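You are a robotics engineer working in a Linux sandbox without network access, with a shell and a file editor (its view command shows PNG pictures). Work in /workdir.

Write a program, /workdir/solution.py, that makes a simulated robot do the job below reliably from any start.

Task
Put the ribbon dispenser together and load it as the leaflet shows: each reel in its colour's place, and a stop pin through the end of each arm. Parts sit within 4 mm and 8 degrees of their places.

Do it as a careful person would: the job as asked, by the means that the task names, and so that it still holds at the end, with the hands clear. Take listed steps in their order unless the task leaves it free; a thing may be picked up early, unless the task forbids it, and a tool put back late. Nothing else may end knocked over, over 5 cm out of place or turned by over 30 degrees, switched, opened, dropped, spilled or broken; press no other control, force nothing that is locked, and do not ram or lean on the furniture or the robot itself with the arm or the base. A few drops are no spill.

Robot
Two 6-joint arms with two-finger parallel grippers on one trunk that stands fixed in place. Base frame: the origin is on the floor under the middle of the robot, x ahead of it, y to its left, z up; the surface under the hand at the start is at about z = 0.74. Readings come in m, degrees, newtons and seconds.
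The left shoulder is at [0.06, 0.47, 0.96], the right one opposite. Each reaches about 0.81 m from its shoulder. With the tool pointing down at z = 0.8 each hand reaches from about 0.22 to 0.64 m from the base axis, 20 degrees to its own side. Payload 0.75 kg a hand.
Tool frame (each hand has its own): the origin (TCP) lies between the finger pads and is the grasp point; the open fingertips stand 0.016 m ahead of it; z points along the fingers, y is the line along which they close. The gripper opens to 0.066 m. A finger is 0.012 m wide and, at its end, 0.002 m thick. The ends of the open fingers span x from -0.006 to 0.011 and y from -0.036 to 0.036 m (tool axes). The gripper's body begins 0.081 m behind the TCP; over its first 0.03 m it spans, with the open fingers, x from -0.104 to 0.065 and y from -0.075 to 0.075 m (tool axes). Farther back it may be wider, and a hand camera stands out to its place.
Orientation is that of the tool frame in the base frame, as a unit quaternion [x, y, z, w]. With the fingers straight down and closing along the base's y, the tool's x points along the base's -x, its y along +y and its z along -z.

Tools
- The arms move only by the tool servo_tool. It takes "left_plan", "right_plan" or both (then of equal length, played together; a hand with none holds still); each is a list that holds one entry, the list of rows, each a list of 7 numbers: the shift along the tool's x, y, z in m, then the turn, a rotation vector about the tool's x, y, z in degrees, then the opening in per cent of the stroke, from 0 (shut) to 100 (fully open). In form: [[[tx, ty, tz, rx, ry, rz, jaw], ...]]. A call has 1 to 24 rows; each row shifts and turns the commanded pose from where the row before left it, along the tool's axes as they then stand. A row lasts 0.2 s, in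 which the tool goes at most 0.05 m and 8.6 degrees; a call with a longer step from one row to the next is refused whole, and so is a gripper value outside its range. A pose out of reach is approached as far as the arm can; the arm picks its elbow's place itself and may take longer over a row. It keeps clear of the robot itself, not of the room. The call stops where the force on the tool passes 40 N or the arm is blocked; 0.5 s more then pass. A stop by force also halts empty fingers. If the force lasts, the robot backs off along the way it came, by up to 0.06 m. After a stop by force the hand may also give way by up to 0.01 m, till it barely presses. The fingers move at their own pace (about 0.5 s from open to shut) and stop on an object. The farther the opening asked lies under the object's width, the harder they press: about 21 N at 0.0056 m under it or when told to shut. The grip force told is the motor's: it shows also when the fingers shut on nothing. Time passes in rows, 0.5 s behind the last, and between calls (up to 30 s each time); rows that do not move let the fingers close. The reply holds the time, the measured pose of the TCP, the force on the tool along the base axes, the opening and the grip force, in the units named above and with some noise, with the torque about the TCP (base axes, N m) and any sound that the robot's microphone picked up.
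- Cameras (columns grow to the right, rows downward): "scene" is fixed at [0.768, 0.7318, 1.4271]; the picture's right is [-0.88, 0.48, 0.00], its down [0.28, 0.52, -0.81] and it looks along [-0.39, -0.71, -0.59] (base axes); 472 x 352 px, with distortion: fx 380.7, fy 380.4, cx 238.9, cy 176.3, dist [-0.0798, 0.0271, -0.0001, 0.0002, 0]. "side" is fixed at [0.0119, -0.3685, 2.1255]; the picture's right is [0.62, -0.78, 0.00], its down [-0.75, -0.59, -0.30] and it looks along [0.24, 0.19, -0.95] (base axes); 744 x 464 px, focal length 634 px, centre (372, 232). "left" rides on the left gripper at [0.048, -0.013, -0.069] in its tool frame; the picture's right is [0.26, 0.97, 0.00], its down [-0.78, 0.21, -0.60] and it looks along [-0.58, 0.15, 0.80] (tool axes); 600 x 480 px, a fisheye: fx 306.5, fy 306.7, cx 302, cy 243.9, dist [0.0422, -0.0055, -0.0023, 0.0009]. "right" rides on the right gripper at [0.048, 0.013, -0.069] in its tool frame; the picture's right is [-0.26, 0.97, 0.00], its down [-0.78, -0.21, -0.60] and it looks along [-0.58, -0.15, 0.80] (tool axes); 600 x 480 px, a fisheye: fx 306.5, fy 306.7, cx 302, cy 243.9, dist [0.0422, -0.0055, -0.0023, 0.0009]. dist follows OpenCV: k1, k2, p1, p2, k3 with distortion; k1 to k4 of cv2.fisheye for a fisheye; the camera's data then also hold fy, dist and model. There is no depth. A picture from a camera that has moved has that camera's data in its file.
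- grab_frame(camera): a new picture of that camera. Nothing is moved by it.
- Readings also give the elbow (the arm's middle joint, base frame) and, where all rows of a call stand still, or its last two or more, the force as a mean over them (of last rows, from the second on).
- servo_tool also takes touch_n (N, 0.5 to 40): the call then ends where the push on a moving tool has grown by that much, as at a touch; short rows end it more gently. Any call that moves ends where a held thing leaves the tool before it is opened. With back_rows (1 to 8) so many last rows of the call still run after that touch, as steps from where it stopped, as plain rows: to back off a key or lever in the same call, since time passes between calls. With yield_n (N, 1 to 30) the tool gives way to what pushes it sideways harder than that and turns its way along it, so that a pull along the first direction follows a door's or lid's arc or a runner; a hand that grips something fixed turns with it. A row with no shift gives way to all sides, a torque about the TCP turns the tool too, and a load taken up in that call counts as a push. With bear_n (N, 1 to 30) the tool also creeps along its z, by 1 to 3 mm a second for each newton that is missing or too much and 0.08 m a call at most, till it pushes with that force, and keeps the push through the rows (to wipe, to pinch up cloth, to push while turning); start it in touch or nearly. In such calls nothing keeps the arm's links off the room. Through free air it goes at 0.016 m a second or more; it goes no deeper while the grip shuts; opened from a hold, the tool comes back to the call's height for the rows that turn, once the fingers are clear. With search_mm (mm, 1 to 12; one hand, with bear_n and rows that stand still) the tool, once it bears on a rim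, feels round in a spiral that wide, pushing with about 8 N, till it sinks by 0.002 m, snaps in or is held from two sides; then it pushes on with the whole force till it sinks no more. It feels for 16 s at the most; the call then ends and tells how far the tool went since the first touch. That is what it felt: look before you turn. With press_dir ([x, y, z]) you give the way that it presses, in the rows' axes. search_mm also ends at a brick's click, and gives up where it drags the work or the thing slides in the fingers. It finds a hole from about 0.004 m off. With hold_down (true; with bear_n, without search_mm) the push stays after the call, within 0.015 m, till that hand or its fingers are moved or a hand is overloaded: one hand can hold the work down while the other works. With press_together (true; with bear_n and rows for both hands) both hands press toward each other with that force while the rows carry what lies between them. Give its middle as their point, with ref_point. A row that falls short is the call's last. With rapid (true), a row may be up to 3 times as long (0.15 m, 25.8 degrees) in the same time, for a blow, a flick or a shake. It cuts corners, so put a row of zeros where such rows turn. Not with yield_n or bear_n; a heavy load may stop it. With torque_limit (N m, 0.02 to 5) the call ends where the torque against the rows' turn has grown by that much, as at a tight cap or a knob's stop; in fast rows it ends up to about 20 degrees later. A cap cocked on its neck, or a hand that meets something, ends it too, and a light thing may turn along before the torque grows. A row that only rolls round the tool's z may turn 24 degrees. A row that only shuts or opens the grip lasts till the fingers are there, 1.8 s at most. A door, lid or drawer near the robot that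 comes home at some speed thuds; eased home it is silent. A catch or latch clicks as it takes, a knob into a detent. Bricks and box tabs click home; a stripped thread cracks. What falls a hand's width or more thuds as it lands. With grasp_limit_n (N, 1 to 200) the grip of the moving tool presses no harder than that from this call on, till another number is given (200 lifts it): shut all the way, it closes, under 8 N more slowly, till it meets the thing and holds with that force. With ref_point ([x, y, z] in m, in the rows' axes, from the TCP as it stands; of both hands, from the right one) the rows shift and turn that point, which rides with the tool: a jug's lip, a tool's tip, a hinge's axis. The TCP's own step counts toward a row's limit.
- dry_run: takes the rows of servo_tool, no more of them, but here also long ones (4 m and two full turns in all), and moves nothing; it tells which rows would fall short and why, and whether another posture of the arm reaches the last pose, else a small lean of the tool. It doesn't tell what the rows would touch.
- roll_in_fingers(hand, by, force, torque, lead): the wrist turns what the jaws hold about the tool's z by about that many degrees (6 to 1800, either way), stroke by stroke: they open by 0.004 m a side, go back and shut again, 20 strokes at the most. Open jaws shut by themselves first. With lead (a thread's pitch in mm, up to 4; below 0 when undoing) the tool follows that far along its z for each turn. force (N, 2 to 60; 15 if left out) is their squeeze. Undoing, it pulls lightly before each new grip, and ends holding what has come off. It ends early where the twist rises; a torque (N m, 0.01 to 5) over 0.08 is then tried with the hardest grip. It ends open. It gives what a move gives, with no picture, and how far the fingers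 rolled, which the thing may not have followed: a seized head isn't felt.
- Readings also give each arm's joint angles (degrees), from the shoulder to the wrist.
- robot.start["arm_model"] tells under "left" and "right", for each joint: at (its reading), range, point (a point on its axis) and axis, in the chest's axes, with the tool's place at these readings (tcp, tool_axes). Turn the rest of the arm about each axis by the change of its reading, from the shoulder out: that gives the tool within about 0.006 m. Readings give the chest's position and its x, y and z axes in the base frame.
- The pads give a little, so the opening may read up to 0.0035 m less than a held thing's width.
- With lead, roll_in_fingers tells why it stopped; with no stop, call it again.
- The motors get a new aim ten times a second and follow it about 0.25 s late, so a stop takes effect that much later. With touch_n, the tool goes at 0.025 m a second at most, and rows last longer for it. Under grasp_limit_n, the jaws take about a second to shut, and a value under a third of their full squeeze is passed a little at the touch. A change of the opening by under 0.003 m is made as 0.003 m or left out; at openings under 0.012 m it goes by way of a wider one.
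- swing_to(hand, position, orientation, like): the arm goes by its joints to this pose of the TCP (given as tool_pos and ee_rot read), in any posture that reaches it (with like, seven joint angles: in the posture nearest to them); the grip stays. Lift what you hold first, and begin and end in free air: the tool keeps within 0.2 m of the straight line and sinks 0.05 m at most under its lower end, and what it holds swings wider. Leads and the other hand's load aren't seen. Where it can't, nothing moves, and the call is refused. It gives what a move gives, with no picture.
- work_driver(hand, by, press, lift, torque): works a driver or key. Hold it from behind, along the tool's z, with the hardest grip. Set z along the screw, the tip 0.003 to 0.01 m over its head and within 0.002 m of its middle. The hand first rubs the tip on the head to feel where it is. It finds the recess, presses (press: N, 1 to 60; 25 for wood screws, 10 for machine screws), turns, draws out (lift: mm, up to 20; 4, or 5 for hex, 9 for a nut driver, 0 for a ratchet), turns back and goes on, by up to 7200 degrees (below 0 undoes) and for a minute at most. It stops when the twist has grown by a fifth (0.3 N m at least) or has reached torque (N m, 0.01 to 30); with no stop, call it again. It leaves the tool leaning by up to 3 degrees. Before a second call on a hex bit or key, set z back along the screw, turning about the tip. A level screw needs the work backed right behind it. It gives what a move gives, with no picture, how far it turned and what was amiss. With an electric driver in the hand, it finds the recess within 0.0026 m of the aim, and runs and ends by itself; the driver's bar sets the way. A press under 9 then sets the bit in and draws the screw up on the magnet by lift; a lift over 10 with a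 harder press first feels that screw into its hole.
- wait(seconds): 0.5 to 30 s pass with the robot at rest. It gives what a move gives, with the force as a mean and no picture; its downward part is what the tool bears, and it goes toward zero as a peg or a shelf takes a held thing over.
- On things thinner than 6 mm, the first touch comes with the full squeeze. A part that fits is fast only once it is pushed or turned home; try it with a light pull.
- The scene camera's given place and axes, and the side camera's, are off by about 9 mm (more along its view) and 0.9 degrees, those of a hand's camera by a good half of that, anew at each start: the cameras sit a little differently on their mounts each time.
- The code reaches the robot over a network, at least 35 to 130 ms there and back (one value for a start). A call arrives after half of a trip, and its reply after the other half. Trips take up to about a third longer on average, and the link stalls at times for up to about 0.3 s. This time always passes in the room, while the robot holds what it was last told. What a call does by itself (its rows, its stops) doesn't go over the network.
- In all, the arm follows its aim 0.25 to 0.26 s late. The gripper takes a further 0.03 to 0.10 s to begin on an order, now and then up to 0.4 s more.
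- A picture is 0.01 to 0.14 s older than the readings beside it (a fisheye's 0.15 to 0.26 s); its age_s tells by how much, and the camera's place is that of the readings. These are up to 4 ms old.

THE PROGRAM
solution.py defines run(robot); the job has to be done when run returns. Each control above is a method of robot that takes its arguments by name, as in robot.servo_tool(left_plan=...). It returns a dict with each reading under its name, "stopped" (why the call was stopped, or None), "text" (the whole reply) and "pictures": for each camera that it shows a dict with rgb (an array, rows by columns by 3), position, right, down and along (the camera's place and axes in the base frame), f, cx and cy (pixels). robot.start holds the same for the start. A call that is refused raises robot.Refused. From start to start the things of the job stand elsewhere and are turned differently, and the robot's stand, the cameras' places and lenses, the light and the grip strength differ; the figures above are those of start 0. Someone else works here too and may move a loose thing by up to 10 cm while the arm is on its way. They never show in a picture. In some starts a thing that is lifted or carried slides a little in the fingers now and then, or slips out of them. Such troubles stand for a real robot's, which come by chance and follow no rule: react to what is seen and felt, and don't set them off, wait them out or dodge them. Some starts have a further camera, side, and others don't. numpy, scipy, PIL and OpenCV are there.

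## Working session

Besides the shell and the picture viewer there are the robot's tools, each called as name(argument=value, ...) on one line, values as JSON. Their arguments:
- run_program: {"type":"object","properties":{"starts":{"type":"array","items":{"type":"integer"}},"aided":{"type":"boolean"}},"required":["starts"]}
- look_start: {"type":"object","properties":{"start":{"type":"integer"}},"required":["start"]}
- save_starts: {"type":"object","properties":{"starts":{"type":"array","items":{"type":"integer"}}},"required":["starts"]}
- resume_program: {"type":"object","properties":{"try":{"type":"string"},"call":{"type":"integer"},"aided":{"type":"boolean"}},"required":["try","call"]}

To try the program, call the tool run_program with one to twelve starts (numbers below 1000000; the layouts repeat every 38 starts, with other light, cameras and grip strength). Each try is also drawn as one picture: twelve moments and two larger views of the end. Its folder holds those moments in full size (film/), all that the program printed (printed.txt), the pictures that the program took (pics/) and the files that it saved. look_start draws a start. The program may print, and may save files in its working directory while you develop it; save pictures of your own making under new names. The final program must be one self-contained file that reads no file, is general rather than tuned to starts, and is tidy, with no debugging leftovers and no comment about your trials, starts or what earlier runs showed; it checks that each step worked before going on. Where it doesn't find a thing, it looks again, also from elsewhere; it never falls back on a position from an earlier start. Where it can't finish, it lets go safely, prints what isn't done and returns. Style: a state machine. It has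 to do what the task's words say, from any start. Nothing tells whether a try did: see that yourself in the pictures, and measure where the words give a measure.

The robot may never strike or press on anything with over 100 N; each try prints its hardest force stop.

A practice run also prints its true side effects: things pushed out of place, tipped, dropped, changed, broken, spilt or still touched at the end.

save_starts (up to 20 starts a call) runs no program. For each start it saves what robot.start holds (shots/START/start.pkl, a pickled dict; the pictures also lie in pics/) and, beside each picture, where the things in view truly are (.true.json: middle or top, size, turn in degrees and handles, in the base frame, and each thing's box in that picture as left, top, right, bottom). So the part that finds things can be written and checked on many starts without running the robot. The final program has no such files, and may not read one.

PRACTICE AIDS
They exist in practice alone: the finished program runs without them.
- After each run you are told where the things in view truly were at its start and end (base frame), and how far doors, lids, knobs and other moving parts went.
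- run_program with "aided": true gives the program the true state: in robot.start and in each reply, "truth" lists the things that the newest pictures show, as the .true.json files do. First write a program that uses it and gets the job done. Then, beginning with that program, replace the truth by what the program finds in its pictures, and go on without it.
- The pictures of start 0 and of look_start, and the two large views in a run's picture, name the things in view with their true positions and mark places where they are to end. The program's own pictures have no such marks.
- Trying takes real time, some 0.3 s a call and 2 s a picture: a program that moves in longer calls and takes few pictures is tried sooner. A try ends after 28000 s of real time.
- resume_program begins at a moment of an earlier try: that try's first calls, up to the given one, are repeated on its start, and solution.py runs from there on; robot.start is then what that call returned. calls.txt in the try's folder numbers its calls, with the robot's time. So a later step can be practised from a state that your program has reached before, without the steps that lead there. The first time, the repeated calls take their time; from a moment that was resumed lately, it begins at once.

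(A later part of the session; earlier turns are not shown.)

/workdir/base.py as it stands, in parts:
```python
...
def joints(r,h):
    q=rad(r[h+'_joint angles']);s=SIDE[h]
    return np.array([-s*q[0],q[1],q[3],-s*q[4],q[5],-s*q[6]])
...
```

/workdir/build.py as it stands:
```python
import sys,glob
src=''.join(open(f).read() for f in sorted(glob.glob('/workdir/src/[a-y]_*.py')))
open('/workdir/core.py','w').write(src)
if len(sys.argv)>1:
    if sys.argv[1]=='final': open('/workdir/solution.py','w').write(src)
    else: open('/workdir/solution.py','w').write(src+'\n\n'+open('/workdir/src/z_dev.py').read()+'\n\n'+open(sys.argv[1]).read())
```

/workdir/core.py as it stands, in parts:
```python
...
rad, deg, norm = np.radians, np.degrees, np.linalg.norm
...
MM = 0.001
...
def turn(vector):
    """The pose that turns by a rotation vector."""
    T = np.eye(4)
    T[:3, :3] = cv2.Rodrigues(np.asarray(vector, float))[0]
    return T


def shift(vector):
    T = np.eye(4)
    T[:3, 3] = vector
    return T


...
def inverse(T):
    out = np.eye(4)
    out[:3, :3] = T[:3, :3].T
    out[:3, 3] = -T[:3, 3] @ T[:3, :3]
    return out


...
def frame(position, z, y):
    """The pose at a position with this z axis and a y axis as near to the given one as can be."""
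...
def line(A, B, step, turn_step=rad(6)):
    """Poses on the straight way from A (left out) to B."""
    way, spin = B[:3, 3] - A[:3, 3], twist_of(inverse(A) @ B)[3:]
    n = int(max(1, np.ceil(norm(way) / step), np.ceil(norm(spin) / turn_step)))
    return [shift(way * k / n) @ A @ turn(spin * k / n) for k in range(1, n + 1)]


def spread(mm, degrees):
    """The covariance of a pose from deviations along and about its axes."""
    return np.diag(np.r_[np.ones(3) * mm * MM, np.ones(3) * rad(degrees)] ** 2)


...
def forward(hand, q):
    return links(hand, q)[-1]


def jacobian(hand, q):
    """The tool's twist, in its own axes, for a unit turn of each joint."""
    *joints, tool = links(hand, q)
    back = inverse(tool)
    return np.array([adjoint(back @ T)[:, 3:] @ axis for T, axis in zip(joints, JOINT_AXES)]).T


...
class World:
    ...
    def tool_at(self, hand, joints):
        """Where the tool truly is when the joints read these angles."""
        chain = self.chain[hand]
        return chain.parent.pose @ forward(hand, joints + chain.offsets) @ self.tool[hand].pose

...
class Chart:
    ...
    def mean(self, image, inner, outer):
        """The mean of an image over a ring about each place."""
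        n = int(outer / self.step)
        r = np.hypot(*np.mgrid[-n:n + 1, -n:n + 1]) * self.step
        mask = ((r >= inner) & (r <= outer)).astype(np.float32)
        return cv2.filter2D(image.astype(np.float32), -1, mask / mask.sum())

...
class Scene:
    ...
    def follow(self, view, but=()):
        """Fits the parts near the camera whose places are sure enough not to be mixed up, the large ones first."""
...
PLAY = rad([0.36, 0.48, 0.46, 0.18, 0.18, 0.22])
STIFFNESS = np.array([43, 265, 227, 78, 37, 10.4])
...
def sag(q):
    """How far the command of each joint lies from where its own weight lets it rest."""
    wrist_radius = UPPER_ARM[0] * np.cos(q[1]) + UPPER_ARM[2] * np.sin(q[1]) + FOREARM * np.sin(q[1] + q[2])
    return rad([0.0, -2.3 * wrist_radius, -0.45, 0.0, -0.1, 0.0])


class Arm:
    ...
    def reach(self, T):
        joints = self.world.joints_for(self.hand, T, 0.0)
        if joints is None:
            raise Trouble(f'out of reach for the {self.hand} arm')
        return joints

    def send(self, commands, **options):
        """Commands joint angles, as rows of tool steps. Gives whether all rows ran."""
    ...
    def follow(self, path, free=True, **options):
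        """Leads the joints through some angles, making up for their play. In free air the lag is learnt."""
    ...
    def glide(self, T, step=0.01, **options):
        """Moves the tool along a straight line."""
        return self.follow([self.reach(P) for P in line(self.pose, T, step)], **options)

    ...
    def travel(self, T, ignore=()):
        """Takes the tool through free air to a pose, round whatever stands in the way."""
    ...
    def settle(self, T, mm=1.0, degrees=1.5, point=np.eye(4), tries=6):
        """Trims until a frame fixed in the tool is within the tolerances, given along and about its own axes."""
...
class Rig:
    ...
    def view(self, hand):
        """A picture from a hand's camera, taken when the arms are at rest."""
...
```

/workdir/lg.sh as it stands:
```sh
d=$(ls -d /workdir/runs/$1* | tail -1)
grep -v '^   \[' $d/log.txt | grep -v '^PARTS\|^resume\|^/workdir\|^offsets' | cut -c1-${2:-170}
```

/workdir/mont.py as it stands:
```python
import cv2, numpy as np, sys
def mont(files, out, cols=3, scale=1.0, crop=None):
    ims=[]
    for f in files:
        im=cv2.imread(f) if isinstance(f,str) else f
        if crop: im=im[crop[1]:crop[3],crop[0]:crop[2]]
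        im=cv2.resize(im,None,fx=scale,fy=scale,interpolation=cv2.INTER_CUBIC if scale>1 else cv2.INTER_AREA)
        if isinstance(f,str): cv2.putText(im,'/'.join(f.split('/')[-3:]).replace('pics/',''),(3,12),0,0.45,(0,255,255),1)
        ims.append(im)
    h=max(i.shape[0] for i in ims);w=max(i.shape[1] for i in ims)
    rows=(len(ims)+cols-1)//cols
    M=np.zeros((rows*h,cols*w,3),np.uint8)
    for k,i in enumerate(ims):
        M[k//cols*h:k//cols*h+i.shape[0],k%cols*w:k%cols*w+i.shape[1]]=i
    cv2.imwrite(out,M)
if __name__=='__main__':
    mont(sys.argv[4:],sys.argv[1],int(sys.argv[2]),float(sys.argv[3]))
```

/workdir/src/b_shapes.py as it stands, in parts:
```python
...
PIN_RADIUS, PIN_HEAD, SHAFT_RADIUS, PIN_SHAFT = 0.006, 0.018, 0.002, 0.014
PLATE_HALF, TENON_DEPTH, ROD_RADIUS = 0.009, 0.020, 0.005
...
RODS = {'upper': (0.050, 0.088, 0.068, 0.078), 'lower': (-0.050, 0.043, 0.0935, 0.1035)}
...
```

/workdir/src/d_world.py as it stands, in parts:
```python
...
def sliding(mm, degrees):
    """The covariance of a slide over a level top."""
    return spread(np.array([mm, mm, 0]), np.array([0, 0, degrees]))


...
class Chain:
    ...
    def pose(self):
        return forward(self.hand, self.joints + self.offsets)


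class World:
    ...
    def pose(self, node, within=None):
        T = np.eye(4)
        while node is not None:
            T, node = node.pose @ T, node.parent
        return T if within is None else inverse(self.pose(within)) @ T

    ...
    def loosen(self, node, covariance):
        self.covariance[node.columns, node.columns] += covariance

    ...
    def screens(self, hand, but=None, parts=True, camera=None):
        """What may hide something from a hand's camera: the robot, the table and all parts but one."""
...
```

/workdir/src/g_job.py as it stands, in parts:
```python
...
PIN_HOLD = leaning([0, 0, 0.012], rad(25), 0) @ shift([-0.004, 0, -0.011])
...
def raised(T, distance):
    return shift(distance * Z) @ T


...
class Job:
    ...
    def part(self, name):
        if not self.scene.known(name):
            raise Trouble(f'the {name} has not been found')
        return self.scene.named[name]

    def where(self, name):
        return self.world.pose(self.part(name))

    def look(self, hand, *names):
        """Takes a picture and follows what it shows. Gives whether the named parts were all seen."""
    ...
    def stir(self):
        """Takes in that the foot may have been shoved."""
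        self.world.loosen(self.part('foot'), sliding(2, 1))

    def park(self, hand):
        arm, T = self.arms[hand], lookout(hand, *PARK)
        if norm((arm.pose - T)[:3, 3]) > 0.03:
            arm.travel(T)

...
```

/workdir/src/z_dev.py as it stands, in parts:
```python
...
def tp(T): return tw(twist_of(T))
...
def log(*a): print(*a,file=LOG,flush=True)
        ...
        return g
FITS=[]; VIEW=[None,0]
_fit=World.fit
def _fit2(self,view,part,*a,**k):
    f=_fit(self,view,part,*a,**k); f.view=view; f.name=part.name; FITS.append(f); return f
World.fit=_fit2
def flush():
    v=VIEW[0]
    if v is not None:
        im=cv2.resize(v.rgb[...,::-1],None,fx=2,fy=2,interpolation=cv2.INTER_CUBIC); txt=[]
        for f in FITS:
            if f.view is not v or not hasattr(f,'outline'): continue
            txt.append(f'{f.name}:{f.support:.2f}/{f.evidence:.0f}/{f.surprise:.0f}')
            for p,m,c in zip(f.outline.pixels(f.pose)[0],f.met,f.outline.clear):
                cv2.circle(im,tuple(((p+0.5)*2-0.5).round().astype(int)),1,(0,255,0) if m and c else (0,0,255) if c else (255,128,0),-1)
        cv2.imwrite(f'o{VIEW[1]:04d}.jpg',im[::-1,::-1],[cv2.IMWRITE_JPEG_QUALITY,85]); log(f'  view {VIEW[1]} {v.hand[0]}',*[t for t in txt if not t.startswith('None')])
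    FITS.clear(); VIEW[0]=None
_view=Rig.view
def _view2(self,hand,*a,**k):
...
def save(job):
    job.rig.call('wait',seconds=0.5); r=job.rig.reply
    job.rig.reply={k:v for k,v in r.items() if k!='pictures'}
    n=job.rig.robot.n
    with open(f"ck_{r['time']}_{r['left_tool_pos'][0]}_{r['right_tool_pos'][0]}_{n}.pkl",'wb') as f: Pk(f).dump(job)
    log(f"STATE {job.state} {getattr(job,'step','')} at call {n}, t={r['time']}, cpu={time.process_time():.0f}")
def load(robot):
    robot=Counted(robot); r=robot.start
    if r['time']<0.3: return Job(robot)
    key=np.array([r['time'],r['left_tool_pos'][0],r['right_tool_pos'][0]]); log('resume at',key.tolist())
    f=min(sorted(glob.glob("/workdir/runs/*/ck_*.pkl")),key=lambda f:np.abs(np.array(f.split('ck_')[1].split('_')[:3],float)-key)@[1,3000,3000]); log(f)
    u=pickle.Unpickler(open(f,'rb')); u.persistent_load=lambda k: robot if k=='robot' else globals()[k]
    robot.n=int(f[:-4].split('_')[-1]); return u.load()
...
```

View /workdir/v/a.png

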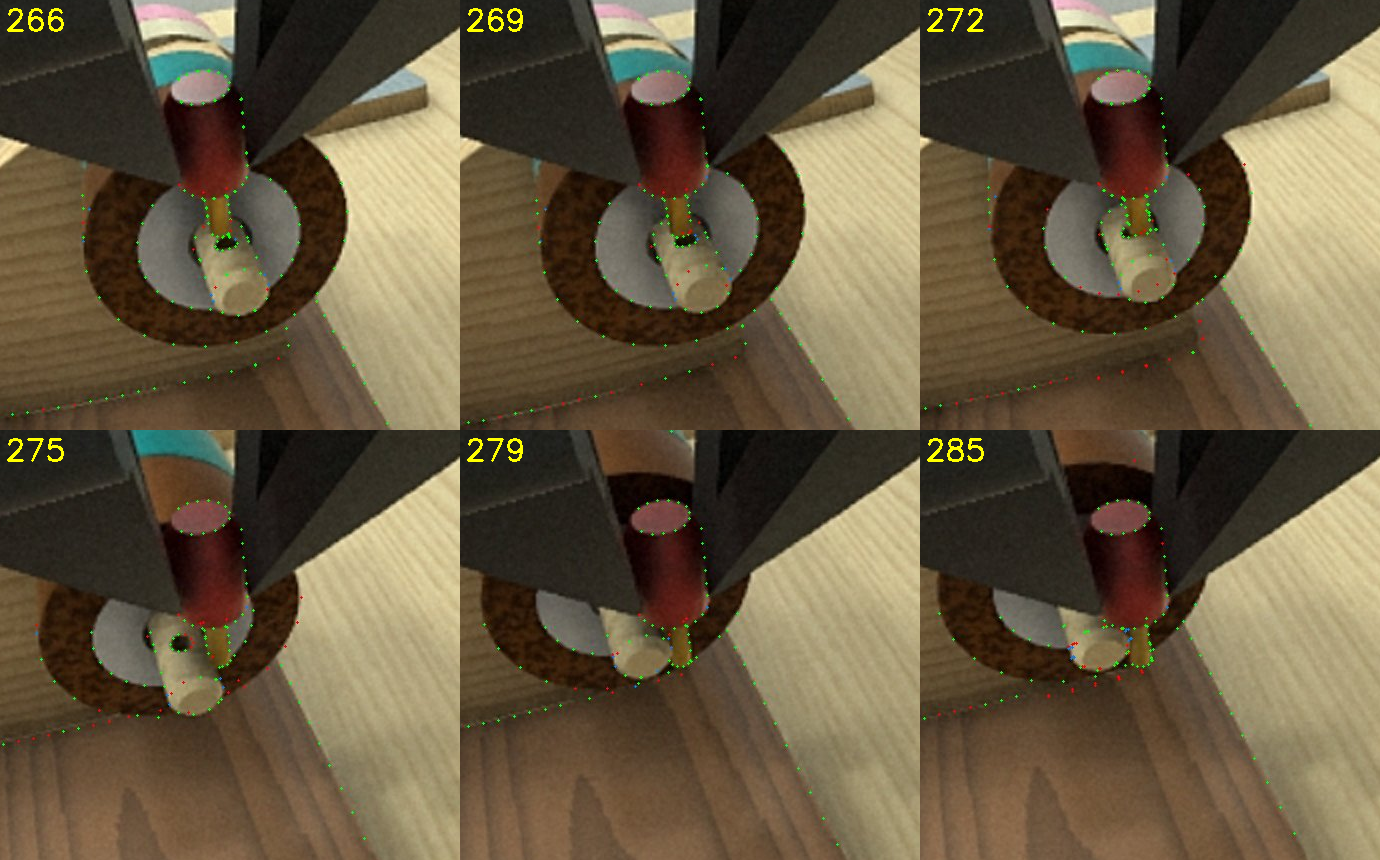

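```bash
cd /workdir && ls runs/022_start18/pics | grep png | tr '\n' ' '; ls runs/019_start18/pics | grep png | tr '\n' ' ';  ls runs/015_start18/pics | grep png | tr '\n' ' '; ls runs/016*/pics runs/017*/pics | grep png | tr '\n' ' '; python3 - <<'E'
import cv2,glob
from mont import mont
f=sorted(glob.glob('/workdir/runs/022_start18/pics/*.png'))
im=cv2.imread(f[1])[::-1,::-1]
cv2.imwrite('v/a.png',cv2.resize(im[230:480,90:400],None,fx=4,fy=4,interpolation=cv2.INTER_CUBIC))
E
```

```text
296_right.png 302_right.png 305_right.png 312_right.png 315_right.png 319_right.png 322_right.png 326_right.png 329_right.png 332_right.png 110_right.png 116_right.png 120_right.png 125_right.png 129_right.png 134_right.png 144_left.png 152_left.png 157_left.png 161_left.png 165_left.png 168_left.png 173_left.png 179_right.png 185_right.png 191_right.png 194_right.png 198_right.png 202_right.png 206_right.png 213_left.png 221_left.png 227_left.png 230_left.png 237_left.png 241_left.png 245_left.png 252_right.png 258_right.png 263_right.png 267_right.png 271_right.png 274_right.png 278_right.png 053_left.png 066_left.png 073_left.png 081_left.png 090_left.png 093_left.png 099_left.png 109_right.png 111_left.png 121_right.png 126_right.png 190_right.png 194_right.png 
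```

View /workdir/v/a.png

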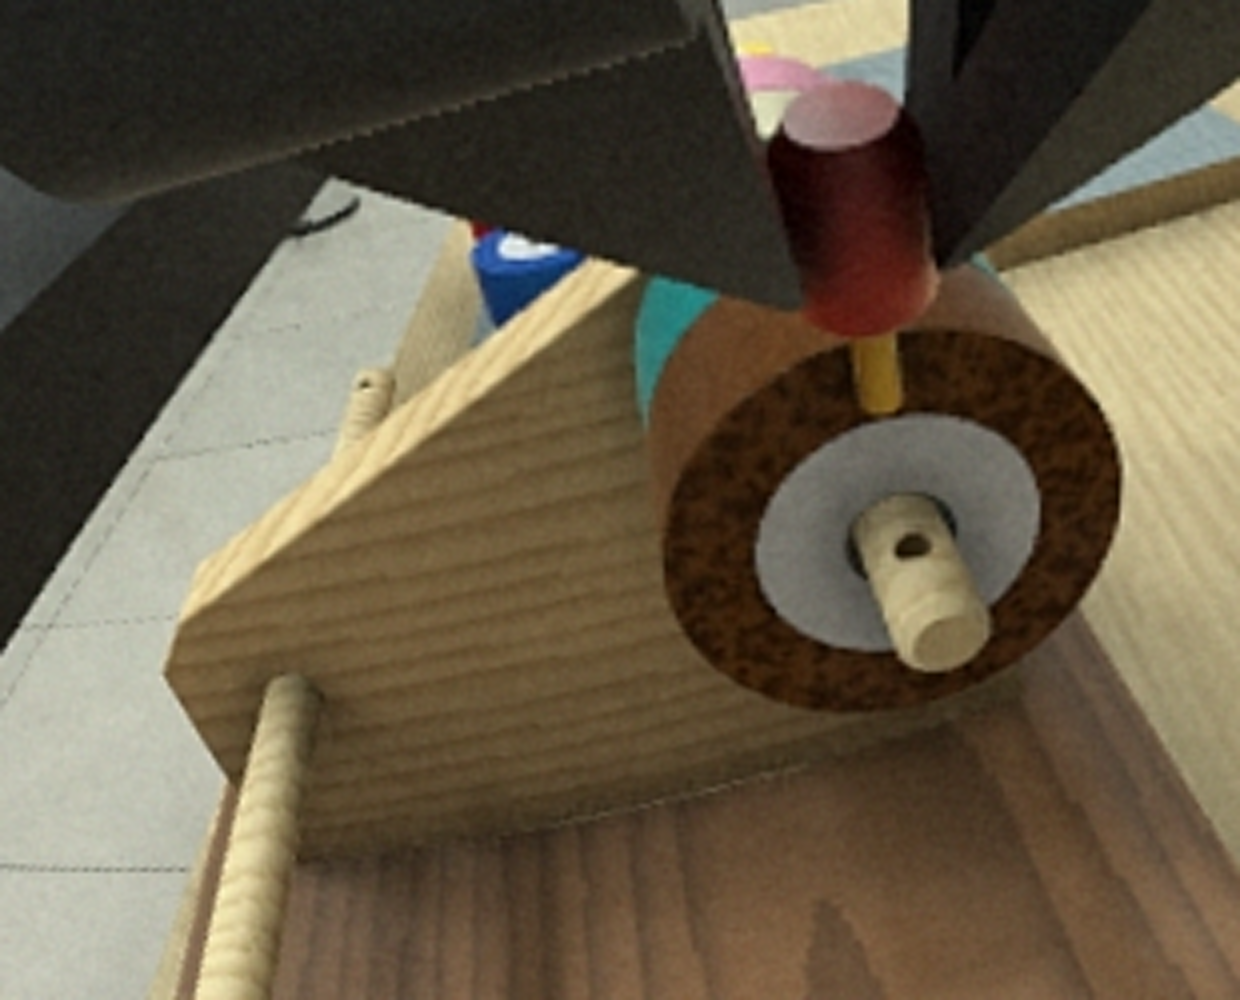

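```bash
cd /workdir && cat > ed.py <<'E'
def sub(f,a,b):
    f='/workdir/src/'+f if not f.startswith('/') and f[1]=='_' else f
    s=open(f).read(); assert s.count(a)==1,(f,a[:60],s.count(a)); open(f,'w').write(s.replace(a,b))
def cut(f,a,b,new):
    f='/workdir/src/'+f; s=open(f).read(); assert s.count(a)==1,(f,a[:60],s.count(a)); i=s.index(a); j=len(s) if b is None else s.index(b,i+1)
    open(f,'w').write(s[:i]+new+s[j:])
E
python3 - <<'E'
from ed import *
sub('g_job.py','''        """Takes in that the foot may have been shoved."""
        self.world.loosen(self.part('foot'), sliding(2, 1))
''','''        """Takes in that the foot may have been shoved, and that the upright may have rocked in it."""
        foot, upright = self.part('foot'), self.part('upright')
        self.world.loosen(foot, sliding(2, 1))
        if upright.parent is foot:
            self.world.loosen(upright, spread(0.1, np.array([0.2, 0.8, 0.1])))
''')
sub('z_dev.py','''    FITS.clear(); VIEW[0]=None
''','''        if DUMP: pickle.dump((v.rgb,v.centre,v.focal,v.lens,v.hand,v.width,[(f.name,f.pose,f.support,f.screens.solids,f.screens.balls) for f in FITS if f.view is v and hasattr(f,'outline') and f.name]),open(f'f{VIEW[1]:04d}.pkl','wb'))
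    FITS.clear(); VIEW[0]=None
''')
sub('z_dev.py','''f.name=part.name; FITS''','''f.name=part.name; f.screens=self.screens(view.hand,part) if DUMP else None; FITS''')
sub('z_dev.py','FITS=[]; VIEW','DUMP=False; FITS=[]; VIEW')
E
cat > pinlib.py <<'E'
DUMP=True
def tools(job,name='second pin',rod='upper'):
    W=job.world; arm=job.arms['right']; pin=job.part(name); y,z,hole,end=RODS[rod]
    mouth=frame([hole,y,z+ROD_RADIUS],Z,Y); tip=shift(-PIN_SHAFT*Z)
    def at(mm,tilt=0,across=0): return job.where('upright')@mouth@shift(np.array(mm)*MM)@turn(rad([across,tilt,0]))@turn(Z*np.pi)@inverse(pin.pose@tip)
    def see(t,h='right'):
        ok=job.look(h,name,'upright'); T=inverse(mouth)@W.pose(pin,job.part('upright'))@tip@turn(Z*np.pi)
        if t or not ok: log('==',t,'' if ok else 'BAD',tp(T)[:5].round(1),'hand',tp(PIN_HOLD@pin.pose)[[0,2,4]].round(1),'U',tp(job.where('foot'))[[0,1]].round(1),tp(job.part('upright').pose@turn(Z*np.pi))[[0,2]].round(1),deg(job.where('upright')[2,:2]).round(1),'F',arm.force)
        return T[:3,3]*1000
    def bear(T,f,**k):
        arm.bear(T,(job.where('upright')@mouth)[:3,:3]@f,(pin.pose@tip)[:3,3],**k); job.stir()
    return W,arm,pin,tip,at,see,bear
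E
cat pinlib.py - > exp.py <<'E'
def run(robot):
    job=load(robot); W,arm,pin,tip,at,see,bear=tools(job)
    job.look('right','second pin'); job.park('left')
    arm.travel(at([5,0,25],0)); see('high'); arm.glide(at([0,0,6],0)); see('hover'); job.state='x'; save(job)
    for k in range(10):
        arm.glide(at([0,0,2],0),step=0.002); arm.settle(at([0,0,2],0),mm=[0.7,0.5,1],degrees=[1.5,2,5],point=pin.pose@tip); see('near')
        arm.glide(at([0,0,-2.5],0),step=0.001,free=False); job.stir(); p=see('touch')
        arm.glide(raised(arm.pose,0.005-p[2]/1000),step=0.002,free=False); job.stir(); see('')
    flush()
E
python3 build.py exp.py
```

```text
(no output)
```

resume_program(try="020_start18", call=249)

```text
start 18: the program ran to its end; ended at 569 s after 144 calls; force stops 0; side effects: rr pin0 is still touched; picture: runs/023_start18/film.png
truly, at the start (base frame, m): dispenser foot middle [0.444, 0.004, 0.754], turned 179.0 degrees; dispenser upright middle [0.499, 0.347, 0.81], turned -86.0 degrees; ribbon reel middle [0.383, 0.425, 0.77], turned -86.0 degrees; ribbon reel middle [0.299, -0.362, 0.77], turned -92.0 degrees; ribbon reel middle [0.292, 0.33, 0.77], turned 30.0 degrees; ribbon reel middle [0.383, -0.365, 0.77], turned -92.0 degrees; ribbon reel middle [0.312, 0.247, 0.77], turned -86.0 degrees; ribbon reel middle [0.306, -0.19, 0.77], turned -92.0 degrees; ribbon reel middle [0.299, 0.418, 0.77], turned -86.0 degrees; ribbon reel middle [0.396, 0.253, 0.77], turned -86.0 degrees; ribbon reel middle [0.46, -0.298, 0.77], turned 72.0 degrees; ribbon reel middle [0.39, -0.194, 0.77], turned -92.0 degrees; stop pin middle [0.528, -0.21, 0.761], turned -92.0 degrees; stop pin middle [0.526, -0.26, 0.761], turned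 -92.0 degrees; stop pin middle [0.525, -0.31, 0.761], turned -92.0 degrees; stop pin middle [0.523, -0.36, 0.761], turned -92.0 degrees
truly, at the end (base frame, m): dispenser foot middle [0.351, 0.005, 0.754], turned 95.0 degrees; dispenser upright middle [0.352, 0.004, 0.814], turned -85.0 degrees; ribbon reel middle [0.383, 0.425, 0.77], turned -86.0 degrees; ribbon reel middle [0.298, -0.363, 0.77], turned -92.0 degrees; ribbon reel middle [0.292, 0.33, 0.77], turned 30.0 degrees; ribbon reel middle [0.382, -0.366, 0.77], turned -92.0 degrees; ribbon reel middle [0.312, 0.247, 0.77], turned -86.0 degrees; ribbon reel middle [0.305, -0.191, 0.77], turned -92.0 degrees; ribbon reel middle [0.4, 0.03, 0.856], turned -175.0 degrees; ribbon reel middle [0.397, 0.055, 0.856], turned -175.0 degrees; ribbon reel middle [0.404, -0.013, 0.855], turned 2.0 degrees; ribbon reel middle [0.406, -0.038, 0.855], turned 5.0 degrees; stop pin middle [0.407, -0.06, 0.876], turned -43.0 degrees; stop pin middle [0.525, -0.26, 0.761], turned -92.0 degrees; stop pin middle [0.523, -0.31, 0.761], turned -92.0 degrees; stop pin middle [0.522, -0.36, 0.761], turned -92.0 degrees
```

```bash
cd /workdir && ./lg.sh 023 | grep '==\|STATE'; grep -c trim runs/023*/log.txt
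```

```text
== high  [ 5.4 -0.8 24.6 -0.8 -0.1] hand [2.2 1.8 0.1] U [344.7   4.2] [ 0.1 -0. ] [ 0.  -0.2] F [-0.29 -0.66 -2.98]
== hover  [-0.1 -0.1  9.5 -0.  -0. ] hand [2.2 1.6 0.2] U [344.6   4.2] [ 0.1 -0. ] [ 0.  -0.2] F [0.53 0.14 2.19]
STATE x 5 at call 260, t=423.7, cpu=2
== near  [-0.4 -0.3  1.4 -0.   0.1] hand [2.  1.7 0.2] U [344.6   4.2] [ 0.1 -0. ] [ 0.  -0.2] F [-0.7  -0.99  1.64]
== touch  [-0.2  0.3 -1.9  0.2  0.4] hand [2.  1.8 0.1] U [345.1   4. ] [ 0.2 -0.1] [ 0.  -0.1] F [0.14 0.77 2.45]
== near  [-0.6 -0.   1.5 -0.2 -0.1] hand [1.8 1.8 0.1] U [345.1   3.5] [ 0.1 -0. ] [ 0.2 -0.2] F [ 0.76  0.54 -1.25]
== touch  [-0.1  0.4 -2.  -0.1 -0.1] hand [1.8 1.8 0.1] U [345.2   3.4] [-0. -0.] [-0.1 -0.2] F [0.27 0.64 2.67]
== near  [ 0.2  0.8  3.   0.2 -0.1] hand [1.7 1.9 0.1] U [345.2   3.1] [-0.2 -0. ] [ 0.1 -0.2] F [ 4.55  3.72 -1.45]
== touch  [-0.2  1.9  2.   0.4  0.3] hand [1.7 1.9 0.1] U [345.3   2.9] [-0.3  0. ] [ 0.1 -0.1] F [0.59 1.38 1.63]
== near  [ 0.8  0.3  2.2  0.4 -0.2] hand [1.7 1.9 0. ] U [345.4   3. ] [-0.5  0. ] [ 0.1 -0.1] F [-0.32 -0.74  1.07]
== touch  [ 0.3  1.1 -0.3  0.2 -0. ] hand [1.7 1.9 0. ] U [345.3   2.7] [-0.5  0. ] [ 0.  -0.2] F [-4.43 -3.46  0.84]
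== near  [-0.6  0.1  2.7  0.3  0.2] hand [1.7 1.9 0. ] U [345.7   2.7] [-0.6  0. ] [ 0.2 -0.2] F [ 3.87  3.33 -1.48]
== touch  [ 0.   0.6 -0.5  0.2 -0.3] hand [ 1.7  1.9 -0. ] U [345.6   2.6] [-0.6 -0. ] [-0.3 -0.2] F [-0.33  0.27  2.31]
== near  [-0.3  0.4  1.2  0.4 -0.4] hand [ 1.7  1.9 -0. ] U [345.6   2.6] [-0.7  0. ] [ 0.1 -0.1] F [-4.73 -4.55 -0.11]
== touch  [-2.   1.8  0.3  0.  -0.1] hand [ 1.7  1.9 -0. ] U [345.6   2.3] [-0.7  0. ] [-0.5 -0.1] F [0.3  0.4  1.73]
== near  [ 1.4 -0.   1.7 -0.1 -0.5] hand [ 1.7  1.9 -0. ] U [345.6   2.4] [-0.8  0. ] [ 0.2 -0.1] F [ 2.24  1.39 -1.98]
== touch  [-0.1  2.3  1.8  0.4  0.3] hand [1.7 1.9 0. ] U [345.3   2.9] [-0.8  0. ] [ 0.2 -0.2] F [-5.33 -4.    0.27]
== near  [-0.9  0.   2.   0.1  0.2] hand [1.7 1.9 0. ] U [345.3   2.6] [-0.8 -0. ] [ 0.1 -0.2] F [0.18 0.04 1.66]
== touch  [ 0.2  0.2 -1.7 -0.1  0.1] hand [1.7 1.9 0. ] U [345.1   2.6] [-0.8 -0. ] [ 0.1 -0.2] F [-2.22 -1.15  1.12]
== near  [-0.8 -0.1  3.8  0.3  0.3] hand [1.6 2.  0. ] U [345.2   2.7] [-0.9 -0. ] [ 0.1 -0.2] F [2.25 0.9  0.72]
== touch  [ 0.2 -0.3 -0.2  0.1  0. ] hand [ 1.6  2.  -0. ] U [345.3   2.5] [-0.9 -0. ] [-0.  -0.1] F [-0.28  0.2   2.09]
== near  [ 0.2  0.   2.2  0.1 -0.4] hand [ 1.6  2.  -0. ] U [345.4   2.5] [-0.8 -0. ] [ 0.1 -0.1] F [-3.06 -3.43 -0.06]
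== touch  [ 0.1 -0.1 -3.  -0.3 -0.6] hand [1.6 2.  0. ] U [345.    2.3] [-0.8  0. ] [-0.4 -0.1] F [-0.81  0.38  1.41]
43
```

```bash
cd /workdir && cat pinlib.py - > exp.py <<'E'
def run(robot):
    job=load(robot); W,arm,pin,tip,at,see,bear=tools(job); rng=np.random.default_rng(1); D=[]
    arm.glide(at([10,0,30])); 
    base=arm.reach(at([10,0,25]))
    def rec(tag,goal):
        q=arm.chain.joints.copy(); r=job.rig.reply
        D.append((tag,goal,arm.command.copy(),q,np.r_[arm.force,r['right_ft_torque']],tp(inverse(W.tool_at('right',goal)@pin.pose@tip)@arm.pose@pin.pose@tip)))
    for mode,amps in (('none',[]),('d1',[1.6,1.4,1.2,1.1,1.0,0.9,0.8,0.7,0.6,0.4]),('d2',np.repeat([1.5,1.3,1.15,1.0,0.85,0.7,0.5],2)),('d3',np.linspace(2.0,0.6,20))):
        for k in range(14):
            goal=arm.reach(at(np.array([10,0,25])+rng.uniform(-3,3,3)))
            if mode=='none': arm.follow([arm.reach(P) for P in line(arm.pose,W.tool_at('right',goal),0.001)],free=False)
            else:
                c=goal+sag(goal)+arm.lag
                sg=(-1)**(np.arange(len(amps))//(2 if mode=='d2' else 1))
                arm.send([c]+[c+s*a*PLAY*np.array([1,1,-1,1,1,1]) for s,a in zip(sg,amps)]+[c])
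            rec(mode,goal)
    pickle.dump((D,arm.lag),open('D.pkl','wb'))
E
python3 build.py exp.py
cat > t21.py <<'E'
import pickle,sys,glob
from core import *
np.set_printoptions(suppress=True,linewidth=200,precision=2)
D,lag=pickle.load(open(glob.glob('runs/%s*/D.pkl'%sys.argv[1])[0],'rb')); print('lag',deg(lag))
for m in dict.fromkeys(d[0] for d in D):
    E=np.array([deg(d[3]-d[1]) for d in D if d[0]==m]); P=np.array([d[5][:3] for d in D if d[0]==m])
    print(m,'mean',E.mean(0),'sd',E.std(0),'tip',P.mean(0),P.std(0))
if len(sys.argv)>2:
  for a,d in zip(D,D[1:]):
    if d[0]==sys.argv[2]: print('want',deg(d[1]-a[3]),'got',deg(d[3]-a[3]),'lead',deg(d[2]-d[3]-sag(d[3])-lag))
E
```

```text
(no output)
```

resume_program(try="023_start18", call=260)

```text
start 18: the program ran to its end; ended at 614 s after 57 calls; force stops 0; side effects: rr pin0 is still touched; picture: runs/024_start18/film.png
truly, at the start (base frame, m): dispenser foot middle [0.444, 0.004, 0.754], turned 179.0 degrees; dispenser upright middle [0.499, 0.347, 0.81], turned -86.0 degrees; ribbon reel middle [0.383, 0.425, 0.77], turned -86.0 degrees; ribbon reel middle [0.299, -0.362, 0.77], turned -92.0 degrees; ribbon reel middle [0.292, 0.33, 0.77], turned 30.0 degrees; ribbon reel middle [0.383, -0.365, 0.77], turned -92.0 degrees; ribbon reel middle [0.312, 0.247, 0.77], turned -86.0 degrees; ribbon reel middle [0.306, -0.19, 0.77], turned -92.0 degrees; ribbon reel middle [0.299, 0.418, 0.77], turned -86.0 degrees; ribbon reel middle [0.396, 0.253, 0.77], turned -86.0 degrees; ribbon reel middle [0.46, -0.298, 0.77], turned 72.0 degrees; ribbon reel middle [0.39, -0.194, 0.77], turned -92.0 degrees; stop pin middle [0.528, -0.21, 0.761], turned -92.0 degrees; stop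 pin middle [0.526, -0.26, 0.761], turned -92.0 degrees; stop pin middle [0.525, -0.31, 0.761], turned -92.0 degrees; stop pin middle [0.523, -0.36, 0.761], turned -92.0 degrees
truly, at the end (base frame, m): dispenser foot middle [0.351, 0.005, 0.754], turned 95.0 degrees; dispenser upright middle [0.351, 0.005, 0.814], turned -85.0 degrees; ribbon reel middle [0.383, 0.425, 0.77], turned -86.0 degrees; ribbon reel middle [0.298, -0.363, 0.77], turned -92.0 degrees; ribbon reel middle [0.292, 0.33, 0.77], turned 30.0 degrees; ribbon reel middle [0.382, -0.366, 0.77], turned -92.0 degrees; ribbon reel middle [0.312, 0.247, 0.77], turned -86.0 degrees; ribbon reel middle [0.305, -0.191, 0.77], turned -92.0 degrees; ribbon reel middle [0.399, 0.031, 0.855], turned -175.0 degrees; ribbon reel middle [0.397, 0.057, 0.855], turned -175.0 degrees; ribbon reel middle [0.403, -0.012, 0.855], turned 5.0 degrees; ribbon reel middle [0.405, -0.037, 0.855], turned 5.0 degrees; stop pin middle [0.406, -0.066, 0.907], turned -66.0 degrees; stop pin middle [0.525, -0.26, 0.761], turned -92.0 degrees; stop pin middle [0.523, -0.31, 0.761], turned -92.0 degrees; stop pin middle [0.522, -0.36, 0.761], turned -92.0 degrees
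```

```bash
cd /workdir && python3 t21.py 024 none
```

```text
lag [ 0.01 -0.3   0.06  0.36 -0.34 -0.11]
none mean [-0.03 -0.22  0.28  0.03 -0.2  -0.1 ] sd [0.07 0.22 0.19 0.18 0.22 0.16] tip [-0.51  0.08  0.61] [0.56 0.77 2.08]
d1 mean [ 0.05 -0.19  0.12  0.1  -0.03 -0.15] sd [0.08 0.34 0.15 0.13 0.17 0.14] tip [0.44 0.69 1.24] [0.66 0.88 2.81]
d2 mean [ 0.1  -0.17  0.07  0.04 -0.    0.02] sd [0.04 0.14 0.09 0.09 0.11 0.08] tip [0.71 0.84 1.25] [0.47 0.45 1.13]
d3 mean [ 0.17 -0.2   0.11 -0.08 -0.07  0.14] sd [0.04 0.22 0.08 0.14 0.12 0.09] tip [0.81 1.06 1.09] [0.59 0.55 1.86]
want [ 0.09 -0.47  1.21 -0.14  0.07 -0.25] got [ 0.08 -0.36  1.44 -0.14 -0.02 -0.52] lead [ 0.37 -0.6   0.22 -0.18  0.27  0.06]
want [ 0.04  0.   -0.59 -0.07  0.29  0.42] got [ 0.06 -0.04 -0.47 -0.19  0.18  0.29] lead [ 0.34 -0.56 -0.58 -0.06  0.29  0.35]
want [ 0.3   0.9  -1.53 -0.09  0.49  0.71] got [ 0.23  0.3  -0.97  0.18  0.05  0.3 ] lead [ 0.43  1.07 -1.03 -0.45  0.62  0.64]
want [-0.12  0.51 -0.15 -0.15  0.2   0.06] got [-0.32  0.03 -0.05 -0.29  0.12  0.09] lead [-0.17  0.96 -0.55 -0.03  0.26  0.19]
want [ 0.4  -0.23  0.98  0.19 -0.33  0.01] got [ 0.4  -0.36  1.18  0.18 -0.44  0.12] lead [ 0.37 -0.36  0.25  0.2  -0.07  0.08]
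want [ 0.09  0.27 -0.88 -0.13  0.55  0.23] got [ 0.    0.03 -0.2   0.12  0.02 -0.1 ] lead [ 0.45  0.72 -1.14 -0.43  0.72  0.54]
want [-0.05  0.3  -1.06 -0.3   0.88  0.33] got [ 0.01 -0.02 -0.62 -0.5   0.63  0.28] lead [-0.41  0.8  -0.9   0.02  0.44  0.27]
want [-0.55  0.26  0.21  0.44 -0.08 -0.73] got [-0.56  0.03  0.71  0.51 -0.63 -0.9 ] lead [-0.36  0.7  -0.04  0.11  0.37 -0.05]
want [ 0.65  0.01 -0.66 -0.29  0.64  0.99] got [ 0.71  0.04 -0.52 -0.49  0.57  0.92] lead [ 0.3   0.67 -0.61  0.02  0.25  0.3 ]
want [-0.18 -0.11  0.39  0.34 -0.31 -0.27] got [-0.21 -0.04  0.54  0.59 -0.47 -0.5 ] lead [-0.33 -0.54  0.31 -0.07 -0.02  0.01]
want [-0.34  0.1  -0.78 -0.29  0.73  0.07] got [-0.44 -0.02 -0.38 -0.06  0.36 -0.  ] lead [-0.26  0.6  -0.86 -0.41  0.55  0.3 ]
want [ 0.56  0.72 -0.84 -0.28  0.05  0.47] got [ 0.48  0.33 -0.78 -0.31  0.35  0.42] lead [ 0.44  0.86 -0.51 -0.15 -0.12  0.28]
want [ 0.02  0.32 -0.43 -0.07  0.12  0.2 ] got [ 0.11 -0.   -0.24 -0.24  0.13  0.32] lead [ 0.35  0.8  -0.64 -0.01  0.17  0.1 ]
```

```bash
cd /workdir && cat > t22.py <<'E'
import pickle,sys,glob
from core import *
np.set_printoptions(suppress=True,linewidth=200,precision=2)
D,lag=pickle.load(open(glob.glob('runs/%s*/D.pkl'%sys.argv[1])[0],'rb'))
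L=[];Tq=[]
for m,goal,cmd,q,w,_ in D:
    R=forward('right',q)[:3,:3]; tau=-np.r_[w[:3]@R,w[3:]@R]@jacobian('right',q)
    L.append(deg(cmd-q-sag(q)));Tq.append(deg(tau/STIFFNESS))
L=np.array(L);Tq=np.array(Tq); print(deg(D[0][3]))
for l,t in list(zip(L,Tq))[:14]: print(l,t,l-t)
print('resid',(L-Tq).mean(0),(L-Tq).std(0)); print('lead sd',L.std(0),'tq sd',Tq.std(0))
for i in range(0,len(D),14): print(D[i][0],(L-Tq)[i:i+14].mean(0),(L-Tq)[i:i+14].std(0),Tq[i:i+14].mean(0),Tq[i:i+14].std(0))
E
python3 t22.py 024
```

```text
[ 41.53  27.01  81.59  23.86  56.59 -63.27]
[-0.27  0.68 -0.49  0.32 -0.15 -0.44] [-0.66  0.1  -0.14 -0.04 -1.04 -0.1 ] [ 0.39  0.58 -0.35  0.36  0.89 -0.34]
[ 0.38 -0.9   0.28  0.17 -0.07 -0.06] [ 1.28  0.04  0.47 -0.07  2.09 -0.51] [-0.9  -0.94 -0.19  0.24 -2.16  0.46]
[ 0.36 -0.86 -0.52  0.3  -0.05  0.23] [ 0.27 -0.29 -0.23  0.18 -0.09  0.04] [ 0.08 -0.57 -0.29  0.12  0.04  0.19]
[ 0.44  0.77 -0.97 -0.09  0.29  0.53] [-0.43 -0.07 -0.46  0.16 -1.85  0.3 ] [ 0.87  0.84 -0.51 -0.25  2.13  0.23]
[-0.15  0.65 -0.5   0.33 -0.08  0.08] [-1.38 -0.06 -0.4  -0.08 -1.68  0.13] [ 1.23  0.72 -0.1   0.4   1.6  -0.05]
[ 0.38 -0.66  0.31  0.56 -0.4  -0.04] [ 1.2  -0.01  0.3   0.09  1.44  0.02] [-0.82 -0.66  0.01  0.46 -1.85 -0.05]
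[ 0.47  0.41 -1.08 -0.07  0.38  0.43] [-0.31 -0.13 -0.38  0.15 -1.28 -0.09] [ 0.78  0.54 -0.7  -0.22  1.66  0.52]
[-0.4   0.5  -0.84  0.37  0.1   0.16] [-0.69 -0.19 -0.52  0.12 -1.76  0.07] [ 0.29  0.69 -0.33  0.25  1.86  0.09]
[-0.34  0.4   0.02  0.47  0.03 -0.17] [-0.51  0.14  0.24 -0.2   0.56 -0.23] [ 0.17  0.26 -0.22  0.67 -0.53  0.06]
[ 0.31  0.36 -0.55  0.38 -0.09  0.19] [-0.86 -0.2  -0.52  0.07 -1.78  0.06] [ 1.18  0.57 -0.03  0.31  1.69  0.13]
[-0.32 -0.85  0.37  0.29 -0.35 -0.11] [ 0.01  0.01  0.47 -0.18  1.97 -0.03] [-0.33 -0.85 -0.11  0.47 -2.32 -0.07]
[-0.25  0.3  -0.8  -0.05  0.21  0.19] [-0.66 -0.1  -0.36 -0.   -1.31 -0.34] [ 0.42  0.4  -0.44 -0.04  1.52  0.52]
[ 0.46  0.56 -0.46  0.21 -0.45  0.17] [-0.94 -0.07 -0.39  0.02 -1.71  0.33] [ 1.4   0.62 -0.07  0.19  1.26 -0.17]
[ 0.36  0.5  -0.59  0.35 -0.17 -0.02] [-0.03 -0.22 -0.58  0.24 -1.96  0.13] [ 0.39  0.72 -0.    0.11  1.79 -0.15]
resid [ 0.02  0.03 -0.06  0.29 -0.12 -0.06] [0.56 0.39 0.22 0.2  1.04 0.24]
lead sd [0.2  0.39 0.3  0.16 0.2  0.2 ] tq sd [0.54 0.09 0.25 0.1  1.   0.18]
none [ 0.37  0.21 -0.24  0.22  0.54  0.1 ] [0.68 0.63 0.2  0.25 1.55 0.26] [-0.27 -0.08 -0.18  0.03 -0.6  -0.01] [0.74 0.12 0.37 0.13 1.45 0.22]
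d1 [ 0.07 -0.01 -0.01  0.23 -0.32  0.01] [0.49 0.31 0.21 0.19 0.88 0.26] [-0.1  -0.09 -0.05  0.03  0.01  0.03] [0.45 0.08 0.23 0.09 0.98 0.23]
d2 [-0.07 -0.03  0.1   0.26 -0.13 -0.12] [0.5  0.16 0.15 0.11 0.52 0.14] [-0.02 -0.1  -0.11  0.06 -0.21 -0.01] [0.49 0.07 0.16 0.1  0.57 0.12]
d3 [-0.27 -0.04 -0.09  0.44 -0.56 -0.22] [0.32 0.2  0.15 0.12 0.39 0.15] [ 0.11 -0.06  0.03  0.    0.3  -0.03] [0.32 0.06 0.13 0.06 0.45 0.1 ]
```

```bash
cd /workdir && cat pinlib.py - > exp.py <<'E'
def run(robot):
    job=load(robot); W,arm,pin,tip,at,see,bear=tools(job); rng=np.random.default_rng(1); D=[]
    arm.glide(at([10,0,30])); 
    def rec(tag,goal):
        q=arm.chain.joints.copy(); r=job.rig.reply
        D.append((tag,goal,arm.command.copy(),q,np.r_[arm.force,r['right_ft_torque']],tp(inverse(W.tool_at('right',goal)@pin.pose@tip)@arm.pose@pin.pose@tip)))
    for mode in ('glide','swing','slow','fast','dith'):
        for k in range(10):
            p=np.array([10,0,25])+rng.uniform(-1,1,3)
            goal=arm.reach(at(p)); up=arm.reach(at(p+[0,0,10]))
            way=np.sign(goal-up); way[0]=1
            if mode=='glide':
                arm.follow([up],free=False); arm.follow(list(np.linspace(up,goal,6)[1:]),free=False)
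            else:
                play=rad([0.36,0.73,0.55,0.25,0.3,0.25]); c=lambda q,s: q+sag(q)+s*way*play
                n={'swing':5,'slow':14,'fast':1,'dith':5}[mode]
                cm=[c(up-way*rad(0.5),-1)]*3+[c(up-way*rad(0.25),1)]+[c(q,1) for q in np.linspace(up,goal,n+1)]
                if mode=='dith': cm+=[c(goal,s) for s in (1,1,0,0,1,1,0,0,1,1)]
                arm.send(cm)
            rec(mode,goal)
    pickle.dump((D,arm.lag),open('D.pkl','wb'))
E
python3 build.py exp.py
```

```text
(no output)
```

resume_program(try="023_start18", call=260)

```text
start 18: the program ran to its end; ended at 593 s after 61 calls; force stops 0; side effects: rr pin0 is still touched; picture: runs/025_start18/film.png
truly, at the start (base frame, m): dispenser foot middle [0.444, 0.004, 0.754], turned 179.0 degrees; dispenser upright middle [0.499, 0.347, 0.81], turned -86.0 degrees; ribbon reel middle [0.383, 0.425, 0.77], turned -86.0 degrees; ribbon reel middle [0.299, -0.362, 0.77], turned -92.0 degrees; ribbon reel middle [0.292, 0.33, 0.77], turned 30.0 degrees; ribbon reel middle [0.383, -0.365, 0.77], turned -92.0 degrees; ribbon reel middle [0.312, 0.247, 0.77], turned -86.0 degrees; ribbon reel middle [0.306, -0.19, 0.77], turned -92.0 degrees; ribbon reel middle [0.299, 0.418, 0.77], turned -86.0 degrees; ribbon reel middle [0.396, 0.253, 0.77], turned -86.0 degrees; ribbon reel middle [0.46, -0.298, 0.77], turned 72.0 degrees; ribbon reel middle [0.39, -0.194, 0.77], turned -92.0 degrees; stop pin middle [0.528, -0.21, 0.761], turned -92.0 degrees; stop pin middle [0.526, -0.26, 0.761], turned -92.0 degrees; stop pin middle [0.525, -0.31, 0.761], turned -92.0 degrees; stop pin middle [0.523, -0.36, 0.761], turned -92.0 degrees
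truly, at the end (base frame, m): dispenser foot middle [0.351, 0.005, 0.754], turned 95.0 degrees; dispenser upright middle [0.351, 0.005, 0.814], turned -85.0 degrees; ribbon reel middle [0.383, 0.425, 0.77], turned -86.0 degrees; ribbon reel middle [0.298, -0.363, 0.77], turned -92.0 degrees; ribbon reel middle [0.292, 0.33, 0.77], turned 30.0 degrees; ribbon reel middle [0.382, -0.366, 0.77], turned -92.0 degrees; ribbon reel middle [0.312, 0.247, 0.77], turned -86.0 degrees; ribbon reel middle [0.305, -0.191, 0.77], turned -92.0 degrees; ribbon reel middle [0.399, 0.031, 0.855], turned -175.0 degrees; ribbon reel middle [0.397, 0.057, 0.855], turned -175.0 degrees; ribbon reel middle [0.403, -0.012, 0.855], turned 5.0 degrees; ribbon reel middle [0.405, -0.037, 0.855], turned 5.0 degrees; stop pin middle [0.413, -0.072, 0.905], turned -66.0 degrees; stop pin middle [0.525, -0.26, 0.761], turned -92.0 degrees; stop pin middle [0.523, -0.31, 0.761], turned -92.0 degrees; stop pin middle [0.522, -0.36, 0.761], turned -92.0 degrees
```

```bash
cd /workdir && python3 t21.py 025
```

```text
lag [ 0.01 -0.3   0.06  0.36 -0.34 -0.11]
glide mean [-0.04 -0.37  0.12  0.21 -0.16 -0.19] sd [0.06 0.12 0.18 0.15 0.21 0.19] tip [ 0.51 -0.37  3.07] [0.35 0.28 0.42]
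swing mean [-0.19  0.33 -0.1  -0.07  0.19 -0.09] sd [0.08 0.08 0.13 0.11 0.16 0.16] tip [-1.68 -0.74 -2.59] [0.36 0.47 0.21]
slow mean [-0.35  0.05 -0.29  0.    0.62 -0.01] sd [0.07 0.14 0.18 0.07 0.24 0.14] tip [-2.43 -1.19  0.82] [0.39 0.41 1.72]
fast mean [-0.49 -0.02 -0.89 -0.21  1.36  0.3 ] sd [0.03 0.08 0.15 0.09 0.17 0.1 ] tip [-3.26 -2.43  4.31] [0.23 0.24 0.39]
dith mean [-0.61  0.06 -0.73 -0.14  1.07  0.14] sd [0.12 0.07 0.14 0.08 0.13 0.08] tip [-3.9  -3.28  2.85] [0.53 0.99 0.64]
```

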